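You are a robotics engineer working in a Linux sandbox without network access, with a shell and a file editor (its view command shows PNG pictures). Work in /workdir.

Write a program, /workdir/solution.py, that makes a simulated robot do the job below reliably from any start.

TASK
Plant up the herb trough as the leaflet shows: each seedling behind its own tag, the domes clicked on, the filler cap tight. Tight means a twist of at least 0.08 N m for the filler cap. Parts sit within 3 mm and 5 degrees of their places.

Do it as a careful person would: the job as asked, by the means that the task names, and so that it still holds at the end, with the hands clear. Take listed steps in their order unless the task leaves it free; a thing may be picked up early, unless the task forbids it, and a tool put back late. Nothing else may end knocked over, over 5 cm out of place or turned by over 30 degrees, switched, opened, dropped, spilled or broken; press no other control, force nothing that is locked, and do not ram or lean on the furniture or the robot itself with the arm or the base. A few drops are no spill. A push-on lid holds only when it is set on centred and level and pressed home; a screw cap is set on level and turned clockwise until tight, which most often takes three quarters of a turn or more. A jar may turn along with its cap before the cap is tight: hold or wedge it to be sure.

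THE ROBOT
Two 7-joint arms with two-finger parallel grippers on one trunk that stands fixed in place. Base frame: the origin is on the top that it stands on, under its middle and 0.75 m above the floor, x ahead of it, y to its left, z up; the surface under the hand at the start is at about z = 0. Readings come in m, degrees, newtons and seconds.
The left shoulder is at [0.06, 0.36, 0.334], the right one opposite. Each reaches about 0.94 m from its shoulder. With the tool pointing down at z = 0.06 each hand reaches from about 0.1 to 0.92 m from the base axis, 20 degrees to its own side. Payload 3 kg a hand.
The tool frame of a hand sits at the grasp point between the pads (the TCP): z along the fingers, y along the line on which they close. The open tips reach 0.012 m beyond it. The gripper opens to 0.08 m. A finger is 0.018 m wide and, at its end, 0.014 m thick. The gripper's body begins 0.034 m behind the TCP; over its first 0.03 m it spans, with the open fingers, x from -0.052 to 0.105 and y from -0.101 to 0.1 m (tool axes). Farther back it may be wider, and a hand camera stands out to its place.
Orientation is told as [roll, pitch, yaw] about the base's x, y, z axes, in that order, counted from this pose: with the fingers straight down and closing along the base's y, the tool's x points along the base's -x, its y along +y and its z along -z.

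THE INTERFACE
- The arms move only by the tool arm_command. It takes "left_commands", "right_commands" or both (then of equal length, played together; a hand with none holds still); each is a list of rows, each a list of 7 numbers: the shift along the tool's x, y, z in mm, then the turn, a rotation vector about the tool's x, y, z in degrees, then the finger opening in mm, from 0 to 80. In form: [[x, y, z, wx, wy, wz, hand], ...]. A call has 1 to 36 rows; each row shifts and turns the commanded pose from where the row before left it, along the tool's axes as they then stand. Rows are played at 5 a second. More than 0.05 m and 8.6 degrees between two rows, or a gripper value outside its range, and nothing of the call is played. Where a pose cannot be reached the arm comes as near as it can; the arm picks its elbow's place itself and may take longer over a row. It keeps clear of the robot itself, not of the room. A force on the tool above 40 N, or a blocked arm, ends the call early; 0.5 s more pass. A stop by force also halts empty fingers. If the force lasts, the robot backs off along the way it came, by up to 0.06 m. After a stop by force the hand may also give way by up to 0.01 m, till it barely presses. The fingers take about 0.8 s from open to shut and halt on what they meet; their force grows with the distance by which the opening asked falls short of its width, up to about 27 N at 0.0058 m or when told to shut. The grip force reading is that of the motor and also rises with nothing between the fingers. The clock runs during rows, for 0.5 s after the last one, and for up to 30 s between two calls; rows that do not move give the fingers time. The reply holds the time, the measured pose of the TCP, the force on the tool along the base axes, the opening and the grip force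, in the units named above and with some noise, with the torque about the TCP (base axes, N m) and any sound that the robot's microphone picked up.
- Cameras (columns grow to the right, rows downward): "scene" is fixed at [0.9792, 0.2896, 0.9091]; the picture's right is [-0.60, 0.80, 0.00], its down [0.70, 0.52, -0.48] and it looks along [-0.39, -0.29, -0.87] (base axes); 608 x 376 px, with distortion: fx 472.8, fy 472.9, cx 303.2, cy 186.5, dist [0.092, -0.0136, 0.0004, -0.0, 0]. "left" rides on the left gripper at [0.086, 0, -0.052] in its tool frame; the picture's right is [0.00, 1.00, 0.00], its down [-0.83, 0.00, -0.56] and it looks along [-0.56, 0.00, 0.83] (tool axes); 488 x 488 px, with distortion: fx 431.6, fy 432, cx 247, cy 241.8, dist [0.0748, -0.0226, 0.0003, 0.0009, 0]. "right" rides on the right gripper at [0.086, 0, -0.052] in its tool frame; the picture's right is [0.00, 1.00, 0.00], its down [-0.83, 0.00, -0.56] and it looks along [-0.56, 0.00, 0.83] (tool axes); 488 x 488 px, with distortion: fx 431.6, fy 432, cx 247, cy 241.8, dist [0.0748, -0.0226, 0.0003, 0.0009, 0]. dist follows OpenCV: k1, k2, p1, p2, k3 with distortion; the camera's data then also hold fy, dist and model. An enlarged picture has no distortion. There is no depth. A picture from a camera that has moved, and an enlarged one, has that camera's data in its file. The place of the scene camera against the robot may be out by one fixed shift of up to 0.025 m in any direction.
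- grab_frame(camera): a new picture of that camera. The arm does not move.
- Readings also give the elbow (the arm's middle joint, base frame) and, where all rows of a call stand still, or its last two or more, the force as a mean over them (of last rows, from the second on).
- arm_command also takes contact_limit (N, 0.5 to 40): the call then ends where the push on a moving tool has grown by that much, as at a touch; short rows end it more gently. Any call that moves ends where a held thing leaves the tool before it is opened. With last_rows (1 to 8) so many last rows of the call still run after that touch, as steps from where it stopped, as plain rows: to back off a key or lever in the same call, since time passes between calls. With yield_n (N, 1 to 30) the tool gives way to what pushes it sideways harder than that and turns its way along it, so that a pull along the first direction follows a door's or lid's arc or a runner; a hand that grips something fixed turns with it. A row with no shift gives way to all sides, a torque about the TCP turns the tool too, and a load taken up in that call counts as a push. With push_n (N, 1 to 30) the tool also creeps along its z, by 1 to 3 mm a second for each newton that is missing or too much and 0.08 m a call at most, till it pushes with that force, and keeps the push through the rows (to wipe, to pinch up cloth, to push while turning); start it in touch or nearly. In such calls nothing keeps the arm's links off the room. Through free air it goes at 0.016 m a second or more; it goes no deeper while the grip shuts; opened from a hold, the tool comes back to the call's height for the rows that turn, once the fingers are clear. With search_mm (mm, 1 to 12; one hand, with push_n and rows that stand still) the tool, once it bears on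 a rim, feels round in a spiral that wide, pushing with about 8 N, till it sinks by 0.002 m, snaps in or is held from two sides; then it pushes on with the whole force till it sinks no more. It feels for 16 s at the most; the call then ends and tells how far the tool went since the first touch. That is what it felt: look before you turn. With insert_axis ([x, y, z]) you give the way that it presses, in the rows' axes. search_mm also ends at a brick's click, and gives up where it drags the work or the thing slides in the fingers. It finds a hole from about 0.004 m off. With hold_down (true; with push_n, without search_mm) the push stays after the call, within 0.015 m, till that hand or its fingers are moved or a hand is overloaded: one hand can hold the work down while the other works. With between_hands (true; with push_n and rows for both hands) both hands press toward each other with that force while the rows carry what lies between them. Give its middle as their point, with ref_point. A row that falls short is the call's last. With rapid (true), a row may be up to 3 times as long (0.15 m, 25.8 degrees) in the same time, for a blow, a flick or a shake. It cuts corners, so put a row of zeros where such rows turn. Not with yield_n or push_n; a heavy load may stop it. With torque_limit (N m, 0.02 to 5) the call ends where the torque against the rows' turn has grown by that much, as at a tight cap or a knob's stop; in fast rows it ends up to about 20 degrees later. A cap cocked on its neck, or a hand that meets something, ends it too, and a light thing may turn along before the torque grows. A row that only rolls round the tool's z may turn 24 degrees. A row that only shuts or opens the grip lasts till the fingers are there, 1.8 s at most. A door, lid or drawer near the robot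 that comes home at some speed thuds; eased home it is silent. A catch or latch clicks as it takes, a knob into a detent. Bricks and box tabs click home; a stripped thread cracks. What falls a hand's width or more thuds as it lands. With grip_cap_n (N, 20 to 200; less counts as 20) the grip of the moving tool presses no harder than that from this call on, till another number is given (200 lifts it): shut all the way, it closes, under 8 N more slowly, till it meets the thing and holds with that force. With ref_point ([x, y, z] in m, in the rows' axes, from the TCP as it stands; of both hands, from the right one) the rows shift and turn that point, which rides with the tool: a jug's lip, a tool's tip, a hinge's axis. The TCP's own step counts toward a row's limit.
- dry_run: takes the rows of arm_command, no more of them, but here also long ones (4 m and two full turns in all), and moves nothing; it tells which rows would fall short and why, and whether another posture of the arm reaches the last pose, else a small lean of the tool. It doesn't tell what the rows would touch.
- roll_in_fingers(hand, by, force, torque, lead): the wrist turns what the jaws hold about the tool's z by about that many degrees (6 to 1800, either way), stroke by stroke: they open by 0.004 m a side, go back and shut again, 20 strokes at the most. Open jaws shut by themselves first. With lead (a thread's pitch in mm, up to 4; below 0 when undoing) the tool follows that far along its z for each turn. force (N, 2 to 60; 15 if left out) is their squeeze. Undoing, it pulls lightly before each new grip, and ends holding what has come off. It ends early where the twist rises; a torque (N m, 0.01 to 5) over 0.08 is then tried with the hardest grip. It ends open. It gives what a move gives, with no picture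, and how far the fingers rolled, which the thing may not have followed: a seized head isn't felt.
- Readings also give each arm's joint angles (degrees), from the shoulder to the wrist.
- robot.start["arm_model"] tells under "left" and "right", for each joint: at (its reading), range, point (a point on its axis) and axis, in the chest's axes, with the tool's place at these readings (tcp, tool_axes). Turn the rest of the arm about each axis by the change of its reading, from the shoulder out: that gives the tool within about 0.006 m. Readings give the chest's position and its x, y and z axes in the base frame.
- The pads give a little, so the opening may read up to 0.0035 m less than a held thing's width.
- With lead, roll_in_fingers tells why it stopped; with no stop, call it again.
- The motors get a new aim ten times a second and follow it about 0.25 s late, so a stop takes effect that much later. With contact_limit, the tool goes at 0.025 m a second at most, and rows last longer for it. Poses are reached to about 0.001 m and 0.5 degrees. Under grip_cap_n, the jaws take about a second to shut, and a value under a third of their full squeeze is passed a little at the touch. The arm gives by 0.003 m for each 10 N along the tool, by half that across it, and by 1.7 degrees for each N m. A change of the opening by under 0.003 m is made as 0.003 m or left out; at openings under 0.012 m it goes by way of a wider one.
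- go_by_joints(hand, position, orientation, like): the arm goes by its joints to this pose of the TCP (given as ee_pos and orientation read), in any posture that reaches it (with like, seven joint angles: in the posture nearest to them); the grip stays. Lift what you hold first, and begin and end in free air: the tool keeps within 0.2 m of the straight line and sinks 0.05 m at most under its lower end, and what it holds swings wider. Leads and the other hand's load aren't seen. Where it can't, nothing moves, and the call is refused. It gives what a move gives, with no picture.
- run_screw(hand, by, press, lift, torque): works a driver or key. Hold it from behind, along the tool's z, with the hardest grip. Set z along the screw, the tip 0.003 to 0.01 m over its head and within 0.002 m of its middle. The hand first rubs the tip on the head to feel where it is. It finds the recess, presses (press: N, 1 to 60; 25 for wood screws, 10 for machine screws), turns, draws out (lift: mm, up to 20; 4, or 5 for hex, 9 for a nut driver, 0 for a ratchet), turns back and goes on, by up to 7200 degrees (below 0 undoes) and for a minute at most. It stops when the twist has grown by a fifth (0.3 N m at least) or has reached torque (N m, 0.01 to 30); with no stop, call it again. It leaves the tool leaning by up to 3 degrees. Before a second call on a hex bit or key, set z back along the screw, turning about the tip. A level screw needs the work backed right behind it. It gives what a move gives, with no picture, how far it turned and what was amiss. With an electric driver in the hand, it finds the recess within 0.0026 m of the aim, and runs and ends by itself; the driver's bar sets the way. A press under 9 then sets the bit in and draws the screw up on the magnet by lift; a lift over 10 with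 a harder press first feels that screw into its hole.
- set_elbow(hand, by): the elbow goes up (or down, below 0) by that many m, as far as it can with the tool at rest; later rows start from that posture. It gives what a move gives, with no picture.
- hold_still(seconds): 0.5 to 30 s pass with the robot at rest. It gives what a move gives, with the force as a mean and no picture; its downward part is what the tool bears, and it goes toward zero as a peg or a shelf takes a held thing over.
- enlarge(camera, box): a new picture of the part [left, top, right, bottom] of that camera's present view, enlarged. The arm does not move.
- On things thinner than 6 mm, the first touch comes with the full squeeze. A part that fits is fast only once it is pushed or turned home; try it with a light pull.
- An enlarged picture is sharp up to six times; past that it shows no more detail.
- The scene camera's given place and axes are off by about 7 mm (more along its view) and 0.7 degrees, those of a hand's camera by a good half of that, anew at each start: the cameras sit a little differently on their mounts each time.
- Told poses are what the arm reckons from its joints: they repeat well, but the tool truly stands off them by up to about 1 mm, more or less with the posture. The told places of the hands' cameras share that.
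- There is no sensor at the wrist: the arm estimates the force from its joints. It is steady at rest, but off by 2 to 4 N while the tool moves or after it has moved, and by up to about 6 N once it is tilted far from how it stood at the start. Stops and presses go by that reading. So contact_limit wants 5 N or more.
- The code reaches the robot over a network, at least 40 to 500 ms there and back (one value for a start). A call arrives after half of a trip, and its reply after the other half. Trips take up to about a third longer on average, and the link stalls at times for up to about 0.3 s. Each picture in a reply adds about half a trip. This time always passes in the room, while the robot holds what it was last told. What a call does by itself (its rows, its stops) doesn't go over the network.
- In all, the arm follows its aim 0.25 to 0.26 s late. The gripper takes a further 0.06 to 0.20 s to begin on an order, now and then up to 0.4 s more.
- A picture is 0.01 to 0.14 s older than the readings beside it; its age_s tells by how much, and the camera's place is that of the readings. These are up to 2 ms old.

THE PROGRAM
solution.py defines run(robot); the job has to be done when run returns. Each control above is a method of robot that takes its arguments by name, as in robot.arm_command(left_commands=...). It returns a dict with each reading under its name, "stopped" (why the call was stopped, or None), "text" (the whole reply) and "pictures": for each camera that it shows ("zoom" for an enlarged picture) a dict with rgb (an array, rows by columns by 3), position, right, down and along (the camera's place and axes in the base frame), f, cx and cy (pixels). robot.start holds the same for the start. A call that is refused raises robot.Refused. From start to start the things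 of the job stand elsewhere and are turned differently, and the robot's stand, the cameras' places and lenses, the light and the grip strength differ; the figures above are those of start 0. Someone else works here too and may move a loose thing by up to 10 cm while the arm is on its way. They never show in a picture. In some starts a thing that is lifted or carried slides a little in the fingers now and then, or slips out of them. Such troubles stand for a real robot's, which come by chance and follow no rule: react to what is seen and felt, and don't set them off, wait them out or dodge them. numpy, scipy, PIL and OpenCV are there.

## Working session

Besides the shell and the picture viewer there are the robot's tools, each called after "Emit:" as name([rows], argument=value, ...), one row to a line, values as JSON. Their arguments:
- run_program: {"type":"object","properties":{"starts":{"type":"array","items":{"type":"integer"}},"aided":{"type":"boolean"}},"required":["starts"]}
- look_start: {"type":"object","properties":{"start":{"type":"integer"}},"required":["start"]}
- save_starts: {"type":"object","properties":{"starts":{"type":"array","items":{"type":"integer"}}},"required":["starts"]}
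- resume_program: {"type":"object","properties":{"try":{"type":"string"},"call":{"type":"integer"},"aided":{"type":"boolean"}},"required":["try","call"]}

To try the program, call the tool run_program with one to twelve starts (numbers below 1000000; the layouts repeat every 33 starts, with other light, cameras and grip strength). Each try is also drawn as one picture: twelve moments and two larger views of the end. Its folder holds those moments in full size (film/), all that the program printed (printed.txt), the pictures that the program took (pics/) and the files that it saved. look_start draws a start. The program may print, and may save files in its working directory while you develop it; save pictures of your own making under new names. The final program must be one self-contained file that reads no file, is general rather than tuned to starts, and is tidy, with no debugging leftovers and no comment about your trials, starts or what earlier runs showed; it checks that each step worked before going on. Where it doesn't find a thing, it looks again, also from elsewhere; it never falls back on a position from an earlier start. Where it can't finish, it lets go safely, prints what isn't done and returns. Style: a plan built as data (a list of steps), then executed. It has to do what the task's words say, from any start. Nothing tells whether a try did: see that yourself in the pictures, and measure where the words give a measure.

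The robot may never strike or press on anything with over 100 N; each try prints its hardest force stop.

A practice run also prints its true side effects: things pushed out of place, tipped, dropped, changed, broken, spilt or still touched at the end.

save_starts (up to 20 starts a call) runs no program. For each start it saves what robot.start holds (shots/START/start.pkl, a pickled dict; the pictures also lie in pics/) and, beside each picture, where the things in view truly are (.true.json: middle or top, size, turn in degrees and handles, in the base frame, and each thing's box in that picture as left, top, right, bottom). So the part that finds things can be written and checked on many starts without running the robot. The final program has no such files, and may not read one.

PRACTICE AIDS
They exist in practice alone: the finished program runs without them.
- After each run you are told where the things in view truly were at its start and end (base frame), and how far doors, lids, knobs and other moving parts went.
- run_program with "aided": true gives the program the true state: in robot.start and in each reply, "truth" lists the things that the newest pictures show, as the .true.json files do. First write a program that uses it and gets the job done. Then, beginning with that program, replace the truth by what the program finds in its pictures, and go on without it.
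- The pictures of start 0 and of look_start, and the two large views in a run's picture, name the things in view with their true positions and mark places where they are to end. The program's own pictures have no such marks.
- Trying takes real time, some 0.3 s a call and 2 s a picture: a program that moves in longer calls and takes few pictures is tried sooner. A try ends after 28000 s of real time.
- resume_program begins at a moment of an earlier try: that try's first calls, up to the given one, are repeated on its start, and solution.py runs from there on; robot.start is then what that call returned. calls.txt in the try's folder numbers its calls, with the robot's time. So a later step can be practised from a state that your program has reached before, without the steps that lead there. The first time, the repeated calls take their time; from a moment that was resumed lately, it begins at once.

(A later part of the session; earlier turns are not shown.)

Emit:
run_program(starts=[406266,500442,878225,117843,145444,593549,835617,572980,198633,62027,737923])

```text
start 406266: the program ran to its end; ended at 774 s after 385 calls; force stops 0; side effects: none; picture: runs/092_start406266/film.png
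truly, at the start (base frame, m): herb trough middle [0.456, -0.047, 0.031], turned 84.0 degrees; pot deck middle [0.484, -0.424, 0.025], turned -177.0 degrees; wick pot middle [0.574, -0.236, 0.032], turned 152.0 degrees; basil seedling middle [0.523, 0.258, 0.036], turned 82.0 degrees; basil tag middle [0.615, 0.331, 0.025], turned 82.0 degrees; wick pot middle [0.478, -0.318, 0.032], turned 93.0 degrees; chive seedling middle [0.536, 0.342, 0.038], turned 82.0 degrees; chive tag middle [0.59, 0.162, 0.025], turned 82.0 degrees; wick pot middle [0.384, -0.311, 0.032], turned -94.0 degrees; red kale seedling middle [0.511, 0.174, 0.035], turned 82.0 degrees; red kale tag middle [0.602, 0.247, 0.025], turned 82.0 degrees; filler cap middle [0.459, -0.249, 0.013], turned 128.0 degrees; clear dome middle [0.417, 0.188, 0.047], turned 82.0 degrees; clear dome middle [0.429, 0.272, 0.047], turned 82.0 degrees; clear dome middle [0.442, 0.356, 0.047], turned 82.0 degrees; parts tray middle [0.513, 0.26, 0.012], turned 82.0 degrees
truly, at the end (base frame, m): herb trough middle [0.456, -0.047, 0.031], turned 84.0 degrees; pot deck middle [0.457, -0.048, 0.067], turned 84.0 degrees; wick pot middle [0.439, -0.136, 0.048], turned 130.0 degrees; basil seedling middle [0.439, -0.137, 0.079], turned 29.0 degrees; basil tag middle [0.485, -0.142, 0.07], turned 85.0 degrees; wick pot middle [0.446, -0.066, 0.048], turned 141.0 degrees; chive seedling middle [0.447, -0.066, 0.081], turned 128.0 degrees; chive tag middle [0.493, -0.072, 0.07], turned 84.0 degrees; wick pot middle [0.454, 0.004, 0.048], turned -27.0 degrees; red kale seedling middle [0.454, 0.004, 0.078], turned 166.0 degrees; red kale tag middle [0.5, -0.002, 0.07], turned 85.0 degrees; filler cap middle [0.46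, 0.06, 0.069], turned -30.0 degrees; clear dome middle [0.439, -0.136, 0.105], turned 125.0 degrees; clear dome middle [0.446, -0.066, 0.105], turned -33.0 degrees; clear dome middle [0.454, 0.004, 0.105], turned 15.0 degrees; folded shorts middle [0.519, 0.672, 0.024], turned 89.0 degrees
All done.

start 500442: the program ran to its end; ended at 900 s after 384 calls; force stops 0; side effects: none; picture: runs/092_start500442/film.png
truly, at the start (base frame, m): herb trough middle [0.469, 0.013, 0.031], turned 90.0 degrees; pot deck middle [0.592, -0.394, 0.025], turned -177.0 degrees; wick pot middle [0.663, -0.235, 0.032], turned -167.0 degrees; basil seedling middle [0.503, 0.349, 0.036], turned 101.0 degrees; basil tag middle [0.565, 0.447, 0.025], turned 101.0 degrees; wick pot middle [0.546, -0.264, 0.032], turned 93.0 degrees; chive seedling middle [0.487, 0.432, 0.038], turned 101.0 degrees; chive tag middle [0.598, 0.281, 0.025], turned 101.0 degrees; wick pot middle [0.31, -0.337, 0.027], turned -95.0 degrees; red kale seedling middle [0.512, 0.279, 0.035], turned 61.0 degrees; red kale tag middle [0.581, 0.364, 0.025], turned 101.0 degrees; filler cap middle [0.542, -0.195, 0.013], turned 93.0 degrees; clear dome middle [0.426, 0.247, 0.047], turned 101.0 degrees; clear dome middle [0.41, 0.33, 0.047], turned 101.0 degrees; clear dome middle [0.393, 0.414, 0.047], turned 101.0 degrees; parts tray middle [0.493, 0.347, 0.012], turned 101.0 degrees
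truly, at the end (base frame, m): herb trough middle [0.469, 0.014, 0.031], turned 91.0 degrees; pot deck middle [0.469, 0.014, 0.067], turned 91.0 degrees; wick pot middle [0.461, -0.005, 0.048], turned -167.0 degrees; basil seedling middle [0.462, -0.075, 0.079], turned 29.0 degrees; basil tag middle [0.508, -0.076, 0.07], turned 91.0 degrees; wick pot middle [0.461, -0.076, 0.048], turned 107.0 degrees; chive seedling middle [0.461, -0.005, 0.081], turned 145.0 degrees; chive tag middle [0.507, -0.005, 0.07], turned 91.0 degrees; wick pot middle [0.459, 0.064, 0.048], turned -9.0 degrees; red kale seedling middle [0.458, 0.065, 0.078], turned 150.0 degrees; red kale tag middle [0.506, 0.065, 0.07], turned 91.0 degrees; filler cap middle [0.459, 0.122, 0.069], turned -114.0 degrees; clear dome middle [0.461, -0.076, 0.105], turned 7.0 degrees; clear dome middle [0.461, -0.005, 0.105], turned 2.0 degrees; clear dome middle [0.459, 0.064, 0.105], turned 11.0 degrees; folded shorts middle [0.465, 0.723, 0.024], turned 95.0 degrees
All done.

start 878225: the program ran to its end; ended at 1197 s after 484 calls; force stops 0; side effects: none; picture: runs/092_start878225/film.png
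truly, at the start (base frame, m): herb trough middle [0.541, -0.044, 0.031], turned 98.0 degrees; pot deck middle [0.585, -0.413, 0.025], turned -177.0 degrees; wick pot middle [0.487, -0.254, 0.032], turned 41.0 degrees; basil seedling middle [0.534, 0.279, 0.036], turned 91.0 degrees; basil tag middle [0.613, 0.365, 0.025], turned 91.0 degrees; wick pot middle [0.58, -0.308, 0.032], turned 93.0 degrees; chive seedling middle [0.533, 0.364, 0.038], turned 91.0 degrees; chive tag middle [0.615, 0.195, 0.025], turned 91.0 degrees; wick pot middle [0.487, -0.539, 0.027], turned 109.0 degrees; red kale seedling middle [0.535, 0.194, 0.035], turned 91.0 degrees; red kale tag middle [0.614, 0.28, 0.025], turned 91.0 degrees; filler cap middle [0.576, -0.239, 0.013], turned 93.0 degrees; clear dome middle [0.44, 0.192, 0.047], turned 91.0 degrees; clear dome middle [0.422, 0.273, 0.034], turned 180.0 degrees; clear dome middle [0.438, 0.362, 0.047], turned 91.0 degrees; parts tray middle [0.524, 0.279, 0.012], turned 91.0 degrees
truly, at the end (base frame, m): herb trough middle [0.542, -0.044, 0.031], turned 99.0 degrees; pot deck middle [0.542, -0.045, 0.067], turned 99.0 degrees; wick pot middle [0.549, -0.134, 0.048], turned 79.0 degrees; basil seedling middle [0.549, -0.134, 0.079], turned 45.0 degrees; basil tag middle [0.594, -0.128, 0.07], turned 99.0 degrees; wick pot middle [0.537, -0.065, 0.048], turned 110.0 degrees; chive seedling middle [0.536, -0.065, 0.081], turned 137.0 degrees; chive tag middle [0.583, -0.059, 0.07], turned 99.0 degrees; wick pot middle [0.526, 0.003, 0.048], turned 175.0 degrees; red kale seedling middle [0.525, 0.003, 0.078], turned 48.0 degrees; red kale tag middle [0.572, 0.011, 0.07], turned 99.0 degrees; filler cap middle [0.517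, 0.061, 0.069], turned -75.0 degrees; clear dome middle [0.549, -0.134, 0.105], turned 62.0 degrees; clear dome middle [0.526, 0.003, 0.105], turned -128.0 degrees; clear dome middle [0.537, -0.065, 0.105], turned 105.0 degrees; orange walking shorts middle [0.248, 0.619, 0.028], its own corners (two of the hem, then the upper outer ends) [[0.209, 0.64, 0.001], [0.222, 0.546, 0.001], [0.209, 0.533, 0.044], [0.18, 0.658, 0.011]], the middle of its top edge [0.243, 0.535, 0.051], 22% lying open
dome: the dome is not where it was
All done.

start 117843: the program ran to its end; ended at 866 s after 424 calls; force stops 0; side effects: none; picture: runs/092_start117843/film.png
truly, at the start (base frame, m): herb trough middle [0.539, -0.067, 0.031], turned 71.0 degrees; pot deck middle [0.489, -0.516, 0.023], turned -174.0 degrees; wick pot middle [0.653, -0.286, 0.032], turned -9.0 degrees; basil seedling middle [0.562, 0.247, 0.036], turned 86.0 degrees; basil tag middle [0.648, 0.326, 0.025], turned 86.0 degrees; wick pot middle [0.522, -0.346, 0.032], turned 83.0 degrees; chive seedling middle [0.568, 0.332, 0.038], turned 86.0 degrees; chive tag middle [0.636, 0.156, 0.025], turned 86.0 degrees; wick pot middle [0.356, -0.349, 0.027], turned 21.0 degrees; red kale seedling middle [0.556, 0.162, 0.035], turned 86.0 degrees; red kale tag middle [0.642, 0.241, 0.025], turned 86.0 degrees; clear dome middle [0.44, 0.157, 0.034], turned 160.0 degrees; clear dome middle [0.467, 0.254, 0.047], turned 86.0 degrees; clear dome middle [0.474, 0.339, 0.047], turned 86.0 degrees; parts tray middle [0.552, 0.248, 0.012], turned 86.0 degrees; parts tray middle [0.517, -0.382, 0.007], turned 83.0 degrees
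truly, at the end (base frame, m): herb trough middle [0.539, -0.067, 0.031], turned 71.0 degrees; pot deck middle [0.539, -0.067, 0.067], turned 71.0 degrees; wick pot middle [0.502, -0.15, 0.048], turned -16.0 degrees; basil seedling middle [0.502, -0.149, 0.079], turned 62.0 degrees; basil tag middle [0.546, -0.165, 0.07], turned 71.0 degrees; wick pot middle [0.524, -0.084, 0.048], turned 154.0 degrees; chive seedling middle [0.524, -0.084, 0.081], turned 163.0 degrees; chive tag middle [0.569, -0.098, 0.07], turned 71.0 degrees; wick pot middle [0.548, -0.017, 0.048], turned -102.0 degrees; red kale seedling middle [0.547, -0.016, 0.078], turned 106.0 degrees; red kale tag middle [0.591, -0.033, 0.07], turned 71.0 degrees; filler cap middle [0.567, 0.037, 0.069], turned -149.0 degrees; clear dome middle [0.548, -0.017, 0.105], turned 165.0 degrees; clear dome middle [0.502, -0.15, 0.105], turned 60.0 degrees; clear dome middle [0.524, -0.084, 0.105], turned -4.0 degrees; orange walking shorts middle [0.31, 0.623, 0.028], its own corners (two of the hem, then the upper outer ends) [[0.274, 0.648, 0.001], [0.276, 0.554, 0.001], [0.261, 0.542, 0.044], [0.247, 0.669, 0.011]], the middle of its top edge [0.295, 0.541, 0.051], 22% lying open
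All done.

start 145444: the program ran to its end; ended at 863 s after 446 calls; force stops 0; side effects: none; picture: runs/092_start145444/film.png
truly, at the start (base frame, m): herb trough middle [0.552, -0.233, 0.031], turned 99.0 degrees; pot deck middle [0.54, -0.651, 0.025], turned -179.0 degrees; wick pot middle [0.666, -0.444, 0.032], turned 135.0 degrees; basil seedling middle [0.563, 0.082, 0.036], turned 88.0 degrees; basil tag middle [0.647, 0.164, 0.025], turned 88.0 degrees; wick pot middle [0.555, -0.509, 0.032], turned 88.0 degrees; chive seedling middle [0.567, 0.167, 0.038], turned 88.0 degrees; chive tag middle [0.639, -0.006, 0.025], turned 88.0 degrees; wick pot middle [0.438, -0.478, 0.032], turned 129.0 degrees; red kale seedling middle [0.559, -0.003, 0.035], turned 88.0 degrees; red kale tag middle [0.643, 0.079, 0.025], turned 88.0 degrees; filler cap middle [0.557, -0.44, 0.013], turned 88.0 degrees; clear dome middle [0.464, 0.001, 0.047], turned 88.0 degrees; clear dome middle [0.468, 0.086, 0.047], turned 88.0 degrees; clear dome middle [0.472, 0.171, 0.047], turned 88.0 degrees; parts tray middle [0.553, 0.083, 0.012], turned 88.0 degrees
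truly, at the end (base frame, m): herb trough middle [0.552, -0.233, 0.031], turned 99.0 degrees; pot deck middle [0.552, -0.234, 0.067], turned 99.0 degrees; wick pot middle [0.558, -0.324, 0.048], turned 159.0 degrees; basil seedling middle [0.557, -0.324, 0.079], turned 15.0 degrees; basil tag middle [0.604, -0.317, 0.07], turned 100.0 degrees; wick pot middle [0.536, -0.185, 0.048], turned 129.0 degrees; chive seedling middle [0.547, -0.255, 0.081], turned -25.0 degrees; chive tag middle [0.593, -0.248, 0.07], turned 99.0 degrees; wick pot middle [0.546, -0.255, 0.048], turned -160.0 degrees; red kale seedling middle [0.536, -0.186, 0.078], turned 24.0 degrees; red kale tag middle [0.582, -0.179, 0.07], turned 100.0 degrees; filler cap middle [0.527, -0.128, 0.069], turned -66.0 degrees; clear dome middle [0.558, -0.324, 0.105], turned 48.0 degrees; clear dome middle [0.546, -0.255, 0.105], turned 58.0 degrees; clear dome middle [0.536, -0.185, 0.105], turned 66.0 degrees; orange walking shorts middle [0.29, 0.445, 0.028], its own corners (two of the hem, then the upper outer ends) [[0.254, 0.47, 0.001], [0.259, 0.375, 0.001], [0.245, 0.363, 0.044], [0.226, 0.49, 0.011]], the middle of its top edge [0.279, 0.362, 0.051], 22% lying open
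pot: the pot is not where it was
All done.

start 593549: the program ran to its end; ended at 1019 s after 462 calls; force stops 0; side effects: none; picture: runs/092_start593549/film.png
truly, at the start (base frame, m): herb trough middle [0.514, -0.075, 0.031], turned 81.0 degrees; pot deck middle [0.516, -0.453, 0.025], turned 169.0 degrees; wick pot middle [0.663, -0.336, 0.032], turned -56.0 degrees; basil seedling middle [0.595, 0.239, 0.036], turned 74.0 degrees; basil tag middle [0.695, 0.298, 0.025], turned 74.0 degrees; wick pot middle [0.535, -0.348, 0.032], turned 79.0 degrees; chive seedling middle [0.618, 0.32, 0.038], turned 74.0 degrees; chive tag middle [0.649, 0.135, 0.025], turned 74.0 degrees; wick pot middle [0.653, -0.086, 0.027], turned 12.0 degrees; red kale seedling middle [0.572, 0.157, 0.035], turned 74.0 degrees; red kale tag middle [0.672, 0.217, 0.025], turned 74.0 degrees; filler cap middle [0.548, -0.281, 0.013], turned 79.0 degrees; clear dome middle [0.473, 0.165, 0.034], turned -80.0 degrees; clear dome middle [0.504, 0.265, 0.047], turned 74.0 degrees; clear dome middle [0.527, 0.346, 0.047], turned 74.0 degrees; folded shorts middle [0.63, 0.634, 0.024], turned 84.0 degrees
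truly, at the end (base frame, m): herb trough middle [0.513, -0.074, 0.031], turned 81.0 degrees; pot deck middle [0.512, -0.073, 0.067], turned 81.0 degrees; wick pot middle [0.511, -0.022, 0.048], turned 11.0 degrees; basil seedling middle [0.49, -0.161, 0.079], turned 56.0 degrees; basil tag middle [0.537, -0.168, 0.07], turned 81.0 degrees; wick pot middle [0.5, -0.092, 0.048], turned 99.0 degrees; chive seedling middle [0.5, -0.091, 0.081], turned 143.0 degrees; chive tag middle [0.547, -0.099, 0.07], turned 81.0 degrees; wick pot middle [0.49, -0.16, 0.048], turned -97.0 degrees; red kale seedling middle [0.511, -0.022, 0.078], turned 16.0 degrees; red kale tag middle [0.558, -0.03, 0.07], turned 81.0 degrees; filler cap middle [0.521, 0.035, 0.069], turned -132.0 degrees; clear dome middle [0.511, -0.022, 0.105], turned -162.0 degrees; clear dome middle [0.49, -0.16, 0.105], turned 29.0 degrees; clear dome middle [0.5, -0.092, 0.105], turned 32.0 degrees; orange walking shorts middle [0.353, 0.628, 0.028], its own corners (two of the hem, then the upper outer ends) [[0.318, 0.656, 0.001], [0.315, 0.561, 0.001], [0.3, 0.55, 0.044], [0.292, 0.678, 0.011]], the middle of its top edge [0.334, 0.547, 0.051], 22% lying open
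red kale seedling: the red kale seedling is not where it was
All done.

start 835617: the program ran to its end; ended at 777 s after 397 calls; force stops 0; side effects: none; picture: runs/092_start835617/film.png
truly, at the start (base frame, m): herb trough middle [0.513, -0.056, 0.031], turned 90.0 degrees; pot deck middle [0.468, -0.448, 0.025], turned 7.0 degrees; wick pot middle [0.671, -0.445, 0.032], turned -52.0 degrees; basil seedling middle [0.564, 0.257, 0.036], turned 88.0 degrees; basil tag middle [0.648, 0.339, 0.025], turned 88.0 degrees; wick pot middle [0.545, -0.343, 0.032], turned 93.0 degrees; chive seedling middle [0.568, 0.342, 0.038], turned 88.0 degrees; chive tag middle [0.641, 0.169, 0.025], turned 88.0 degrees; red kale seedling middle [0.559, 0.158, 0.035], turned 0.0 degrees; red kale tag middle [0.644, 0.254, 0.025], turned 88.0 degrees; clear dome middle [0.466, 0.176, 0.047], turned 88.0 degrees; clear dome middle [0.469, 0.261, 0.047], turned 88.0 degrees; clear dome middle [0.473, 0.346, 0.047], turned 88.0 degrees; parts tray middle [0.554, 0.257, 0.012], turned 88.0 degrees; parts tray middle [0.547, -0.379, 0.007], turned 93.0 degrees
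truly, at the end (base frame, m): herb trough middle [0.513, -0.056, 0.031], turned 89.0 degrees; pot deck middle [0.514, -0.057, 0.067], turned 89.0 degrees; wick pot middle [0.507, -0.006, 0.048], turned -29.0 degrees; basil seedling middle [0.506, -0.145, 0.079], turned 8.0 degrees; basil tag middle [0.551, -0.148, 0.07], turned 89.0 degrees; wick pot middle [0.506, -0.076, 0.048], turned 109.0 degrees; chive seedling middle [0.506, -0.075, 0.081], turned 142.0 degrees; chive tag middle [0.552, -0.077, 0.07], turned 89.0 degrees; wick pot middle [0.506, -0.146, 0.048], turned 21.0 degrees; red kale seedling middle [0.507, -0.006, 0.078], turned -37.0 degrees; red kale tag middle [0.553, -0.007, 0.07], turned 89.0 degrees; filler cap middle [0.507, 0.051, 0.069], turned 110.0 degrees; clear dome middle [0.506, -0.146, 0.105], turned 86.0 degrees; clear dome middle [0.506, -0.076, 0.105], turned 98.0 degrees; clear dome middle [0.507, -0.006, 0.105], turned 1.0 degrees; orange walking shorts middle [0.276, 0.617, 0.028], its own corners (two of the hem, then the upper outer ends) [[0.239, 0.64, 0.001], [0.247, 0.546, 0.001], [0.233, 0.533, 0.044], [0.211, 0.659, 0.011]], the middle of its top edge [0.267, 0.533, 0.051], 22% lying open
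All done.

start 572980: the program ran to its end; ended at 785 s after 387 calls; force stops 0; side effects: none; picture: runs/092_start572980/film.png
truly, at the start (base frame, m): herb trough middle [0.511, -0.012, 0.031], turned 94.0 degrees; pot deck middle [0.495, -0.427, 0.025], turned 17.0 degrees; wick pot middle [0.666, -0.019, 0.027], turned -61.0 degrees; basil seedling middle [0.539, 0.303, 0.036], turned 81.0 degrees; basil tag middle [0.632, 0.374, 0.025], turned 81.0 degrees; wick pot middle [0.535, -0.285, 0.032], turned 95.0 degrees; chive seedling middle [0.546, 0.395, 0.038], turned -113.0 degrees; chive tag middle [0.605, 0.206, 0.025], turned 81.0 degrees; wick pot middle [0.449, -0.279, 0.032], turned 68.0 degrees; red kale seedling middle [0.526, 0.219, 0.035], turned 81.0 degrees; red kale tag middle [0.618, 0.29, 0.025], turned 81.0 degrees; filler cap middle [0.529, -0.217, 0.013], turned 95.0 degrees; clear dome middle [0.432, 0.234, 0.047], turned 81.0 degrees; clear dome middle [0.445, 0.318, 0.047], turned 81.0 degrees; clear dome middle [0.459, 0.402, 0.047], turned 81.0 degrees; folded shorts middle [0.534, 0.707, 0.024], turned 90.0 degrees
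truly, at the end (base frame, m): herb trough middle [0.511, -0.012, 0.031], turned 94.0 degrees; pot deck middle [0.511, -0.011, 0.067], turned 94.0 degrees; wick pot middle [0.51, -0.1, 0.048], turned -29.0 degrees; basil seedling middle [0.51, -0.1, 0.079], turned 56.0 degrees; basil tag middle [0.556, -0.098, 0.07], turned 94.0 degrees; wick pot middle [0.499, 0.039, 0.048], turned 109.0 degrees; chive seedling middle [0.504, -0.03, 0.081], turned -52.0 degrees; chive tag middle [0.551, -0.027, 0.07], turned 94.0 degrees; wick pot middle [0.504, -0.031, 0.048], turned 126.0 degrees; red kale seedling middle [0.499, 0.039, 0.078], turned 160.0 degrees; red kale tag middle [0.546, 0.042, 0.07], turned 94.0 degrees; filler cap middle [0.496, 0.097, 0.069], turned -55.0 degrees; clear dome middle [0.51, -0.1, 0.105], turned 140.0 degrees; clear dome middle [0.504, -0.031, 0.105], turned 2.0 degrees; clear dome middle [0.499, 0.039, 0.105], turned 8.0 degrees; orange walking shorts middle [0.259, 0.672, 0.028], its own corners (two of the hem, then the upper outer ends) [[0.222, 0.696, 0.001], [0.229, 0.602, 0.001], [0.215, 0.589, 0.044], [0.194, 0.715, 0.011]], the middle of its top edge [0.249, 0.589, 0.051], 22% lying open
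All done.

start 198633: the program ran to its end; ended at 807 s after 384 calls; force stops 0; side effects: none; picture: runs/092_start198633/film.png
truly, at the start (base frame, m): herb trough middle [0.51, -0.076, 0.031], turned 84.0 degrees; pot deck middle [0.559, -0.531, 0.023], turned 174.0 degrees; wick pot middle [0.672, -0.204, 0.027], turned 4.0 degrees; basil seedling middle [0.597, 0.227, 0.036], turned 81.0 degrees; basil tag middle [0.689, 0.299, 0.025], turned 81.0 degrees; wick pot middle [0.519, -0.362, 0.032], turned 86.0 degrees; chive seedling middle [0.61, 0.311, 0.038], turned 81.0 degrees; chive tag middle [0.664, 0.131, 0.025], turned 81.0 degrees; wick pot middle [0.407, -0.324, 0.032], turned -120.0 degrees; red kale seedling middle [0.567, 0.133, 0.035], turned 48.0 degrees; red kale tag middle [0.676, 0.215, 0.025], turned 81.0 degrees; filler cap middle [0.523, -0.293, 0.013], turned 86.0 degrees; clear dome middle [0.491, 0.157, 0.047], turned 81.0 degrees; clear dome middle [0.503, 0.241, 0.047], turned 81.0 degrees; clear dome middle [0.516, 0.325, 0.047], turned 81.0 degrees; folded shorts middle [0.614, 0.628, 0.024], turned 85.0 degrees
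truly, at the end (base frame, m): herb trough middle [0.511, -0.078, 0.031], turned 83.0 degrees; pot deck middle [0.51, -0.078, 0.067], turned 84.0 degrees; wick pot middle [0.493, -0.166, 0.048], turned -78.0 degrees; basil seedling middle [0.494, -0.166, 0.079], turned 3.0 degrees; basil tag middle [0.539, -0.172, 0.07], turned 84.0 degrees; wick pot middle [0.507, -0.028, 0.048], turned 98.0 degrees; chive seedling middle [0.5, -0.097, 0.081], turned 134.0 degrees; chive tag middle [0.546, -0.102, 0.07], turned 84.0 degrees; wick pot middle [0.499, -0.097, 0.048], turned -80.0 degrees; red kale seedling middle [0.507, -0.027, 0.078], turned 143.0 degrees; red kale tag middle [0.554, -0.033, 0.07], turned 84.0 degrees; filler cap middle [0.514, 0.03, 0.069], turned -63.0 degrees; clear dome middle [0.493, -0.166, 0.105], turned 101.0 degrees; clear dome middle [0.499, -0.097, 0.105], turned 87.0 degrees; clear dome middle [0.507, -0.028, 0.105], turned 72.0 degrees; orange walking shorts middle [0.336, 0.619, 0.028], its own corners (two of the hem, then the upper outer ends) [[0.302, 0.646, 0.001], [0.3, 0.552, 0.001], [0.285, 0.54, 0.044], [0.276, 0.668, 0.011]], the middle of its top edge [0.319, 0.538, 0.051], 22% lying open
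All done.

start 62027: the program ran to its end; ended at 840 s after 409 calls; force stops 0; side effects: none; picture: runs/092_start62027/film.png
truly, at the start (base frame, m): herb trough middle [0.542, -0.095, 0.031], turned 104.0 degrees; pot deck middle [0.585, -0.526, 0.024], turned 9.0 degrees; wick pot middle [0.685, -0.226, 0.027], turned -44.0 degrees; basil seedling middle [0.553, 0.246, 0.036], turned 86.0 degrees; basil tag middle [0.638, 0.325, 0.025], turned 86.0 degrees; wick pot middle [0.569, -0.377, 0.032], turned 94.0 degrees; chive seedling middle [0.565, 0.348, 0.038], turned -177.0 degrees; chive tag middle [0.627, 0.156, 0.025], turned 86.0 degrees; wick pot middle [0.383, -0.36, 0.027], turned 100.0 degrees; red kale seedling middle [0.547, 0.161, 0.035], turned 86.0 degrees; red kale tag middle [0.632, 0.241, 0.025], turned 86.0 degrees; filler cap middle [0.564, -0.308, 0.013], turned 94.0 degrees; clear dome middle [0.452, 0.167, 0.047], turned 86.0 degrees; clear dome middle [0.458, 0.252, 0.047], turned 86.0 degrees; clear dome middle [0.463, 0.336, 0.047], turned 86.0 degrees; folded shorts middle [0.525, 0.617, 0.024], turned 92.0 degrees
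truly, at the end (base frame, m): herb trough middle [0.542, -0.095, 0.031], turned 104.0 degrees; pot deck middle [0.543, -0.096, 0.067], turned 103.0 degrees; wick pot middle [0.556, -0.184, 0.048], turned 4.0 degrees; basil seedling middle [0.556, -0.184, 0.079], turned -60.0 degrees; basil tag middle [0.601, -0.175, 0.07], turned 103.0 degrees; wick pot middle [0.539, -0.117, 0.048], turned 121.0 degrees; chive seedling middle [0.539, -0.117, 0.081], turned -99.0 degrees; chive tag middle [0.585, -0.107, 0.07], turned 103.0 degrees; wick pot middle [0.524, -0.048, 0.048], turned -151.0 degrees; red kale seedling middle [0.524, -0.048, 0.078], turned -145.0 degrees; red kale tag middle [0.568, -0.039, 0.07], turned 103.0 degrees; filler cap middle [0.51, 0.007, 0.069], turned -47.0 degrees; clear dome middle [0.556, -0.184, 0.105], turned 39.0 degrees; clear dome middle [0.539, -0.117, 0.105], turned -14.0 degrees; clear dome middle [0.524, -0.048, 0.105], turned -7.0 degrees; orange walking shorts middle [0.251, 0.574, 0.028], its own corners (two of the hem, then the upper outer ends) [[0.213, 0.596, 0.001], [0.223, 0.502, 0.001], [0.21, 0.489, 0.044], [0.184, 0.615, 0.011]], the middle of its top edge [0.244, 0.49, 0.051], 22% lying open
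basil seedling: the basil seedling is not where it was
All done.

start 737923: the program ran to its end; ended at 818 s after 387 calls; force stops 0; side effects: none; picture: runs/092_start737923/film.png
truly, at the start (base frame, m): herb trough middle [0.556, -0.093, 0.031], turned 87.0 degrees; pot deck middle [0.623, -0.528, 0.024], turned 171.0 degrees; wick pot middle [0.722, -0.229, 0.027], turned -58.0 degrees; basil seedling middle [0.56, 0.242, 0.036], turned 105.0 degrees; basil tag middle [0.616, 0.344, 0.025], turned 105.0 degrees; wick pot middle [0.564, -0.375, 0.032], turned 102.0 degrees; chive seedling middle [0.54, 0.305, 0.038], turned -130.0 degrees; chive tag middle [0.659, 0.18, 0.025], turned 105.0 degrees; wick pot middle [0.452, -0.408, 0.032], turned 161.0 degrees; red kale seedling middle [0.594, 0.146, 0.035], turned -3.0 degrees; red kale tag middle [0.637, 0.262, 0.025], turned 105.0 degrees; filler cap middle [0.549, -0.307, 0.013], turned 102.0 degrees; clear dome middle [0.489, 0.135, 0.047], turned 105.0 degrees; clear dome middle [0.468, 0.218, 0.047], turned 105.0 degrees; clear dome middle [0.446, 0.3, 0.047], turned 105.0 degrees; parts tray middle [0.55, 0.239, 0.012], turned 105.0 degrees
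truly, at the end (base frame, m): herb trough middle [0.547, -0.094, 0.031], turned 87.0 degrees; pot deck middle [0.547, -0.094, 0.067], turned 87.0 degrees; wick pot middle [0.533, -0.183, 0.048], turned -32.0 degrees; basil seedling middle [0.534, -0.183, 0.079], turned 94.0 degrees; basil tag middle [0.58, -0.186, 0.07], turned 87.0 degrees; wick pot middle [0.538, -0.114, 0.048], turned 115.0 degrees; chive seedling middle [0.537, -0.114, 0.081], turned -51.0 degrees; chive tag middle [0.583, -0.116, 0.07], turned 87.0 degrees; wick pot middle [0.542, -0.043, 0.048], turned -135.0 degrees; red kale seedling middle [0.541, -0.044, 0.078], turned 50.0 degrees; red kale tag middle [0.588, -0.047, 0.07], turned 86.0 degrees; filler cap middle [0.545, 0.014, 0.069], turned -50.0 degrees; clear dome middle [0.533, -0.183, 0.105], turned 67.0 degrees; clear dome middle [0.538, -0.114, 0.105], turned 93.0 degrees; clear dome middle [0.542, -0.043, 0.105], turned 24.0 degrees; orange walking shorts middle [0.261, 0.567, 0.028], its own corners (two of the hem, then the upper outer ends) [[0.223, 0.589, 0.001], [0.234, 0.495, 0.001], [0.22, 0.481, 0.044], [0.194, 0.607, 0.011]], the middle of its top edge [0.254, 0.483, 0.051], 22% lying open
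All done.
```

```bash
cd /workdir && cmp solution.py final_090.py && echo same && wc -l solution.py && ls runs | tail -5
```

```text
same
2005 solution.py
092_start593549
092_start62027
092_start737923
092_start835617
092_start878225
```

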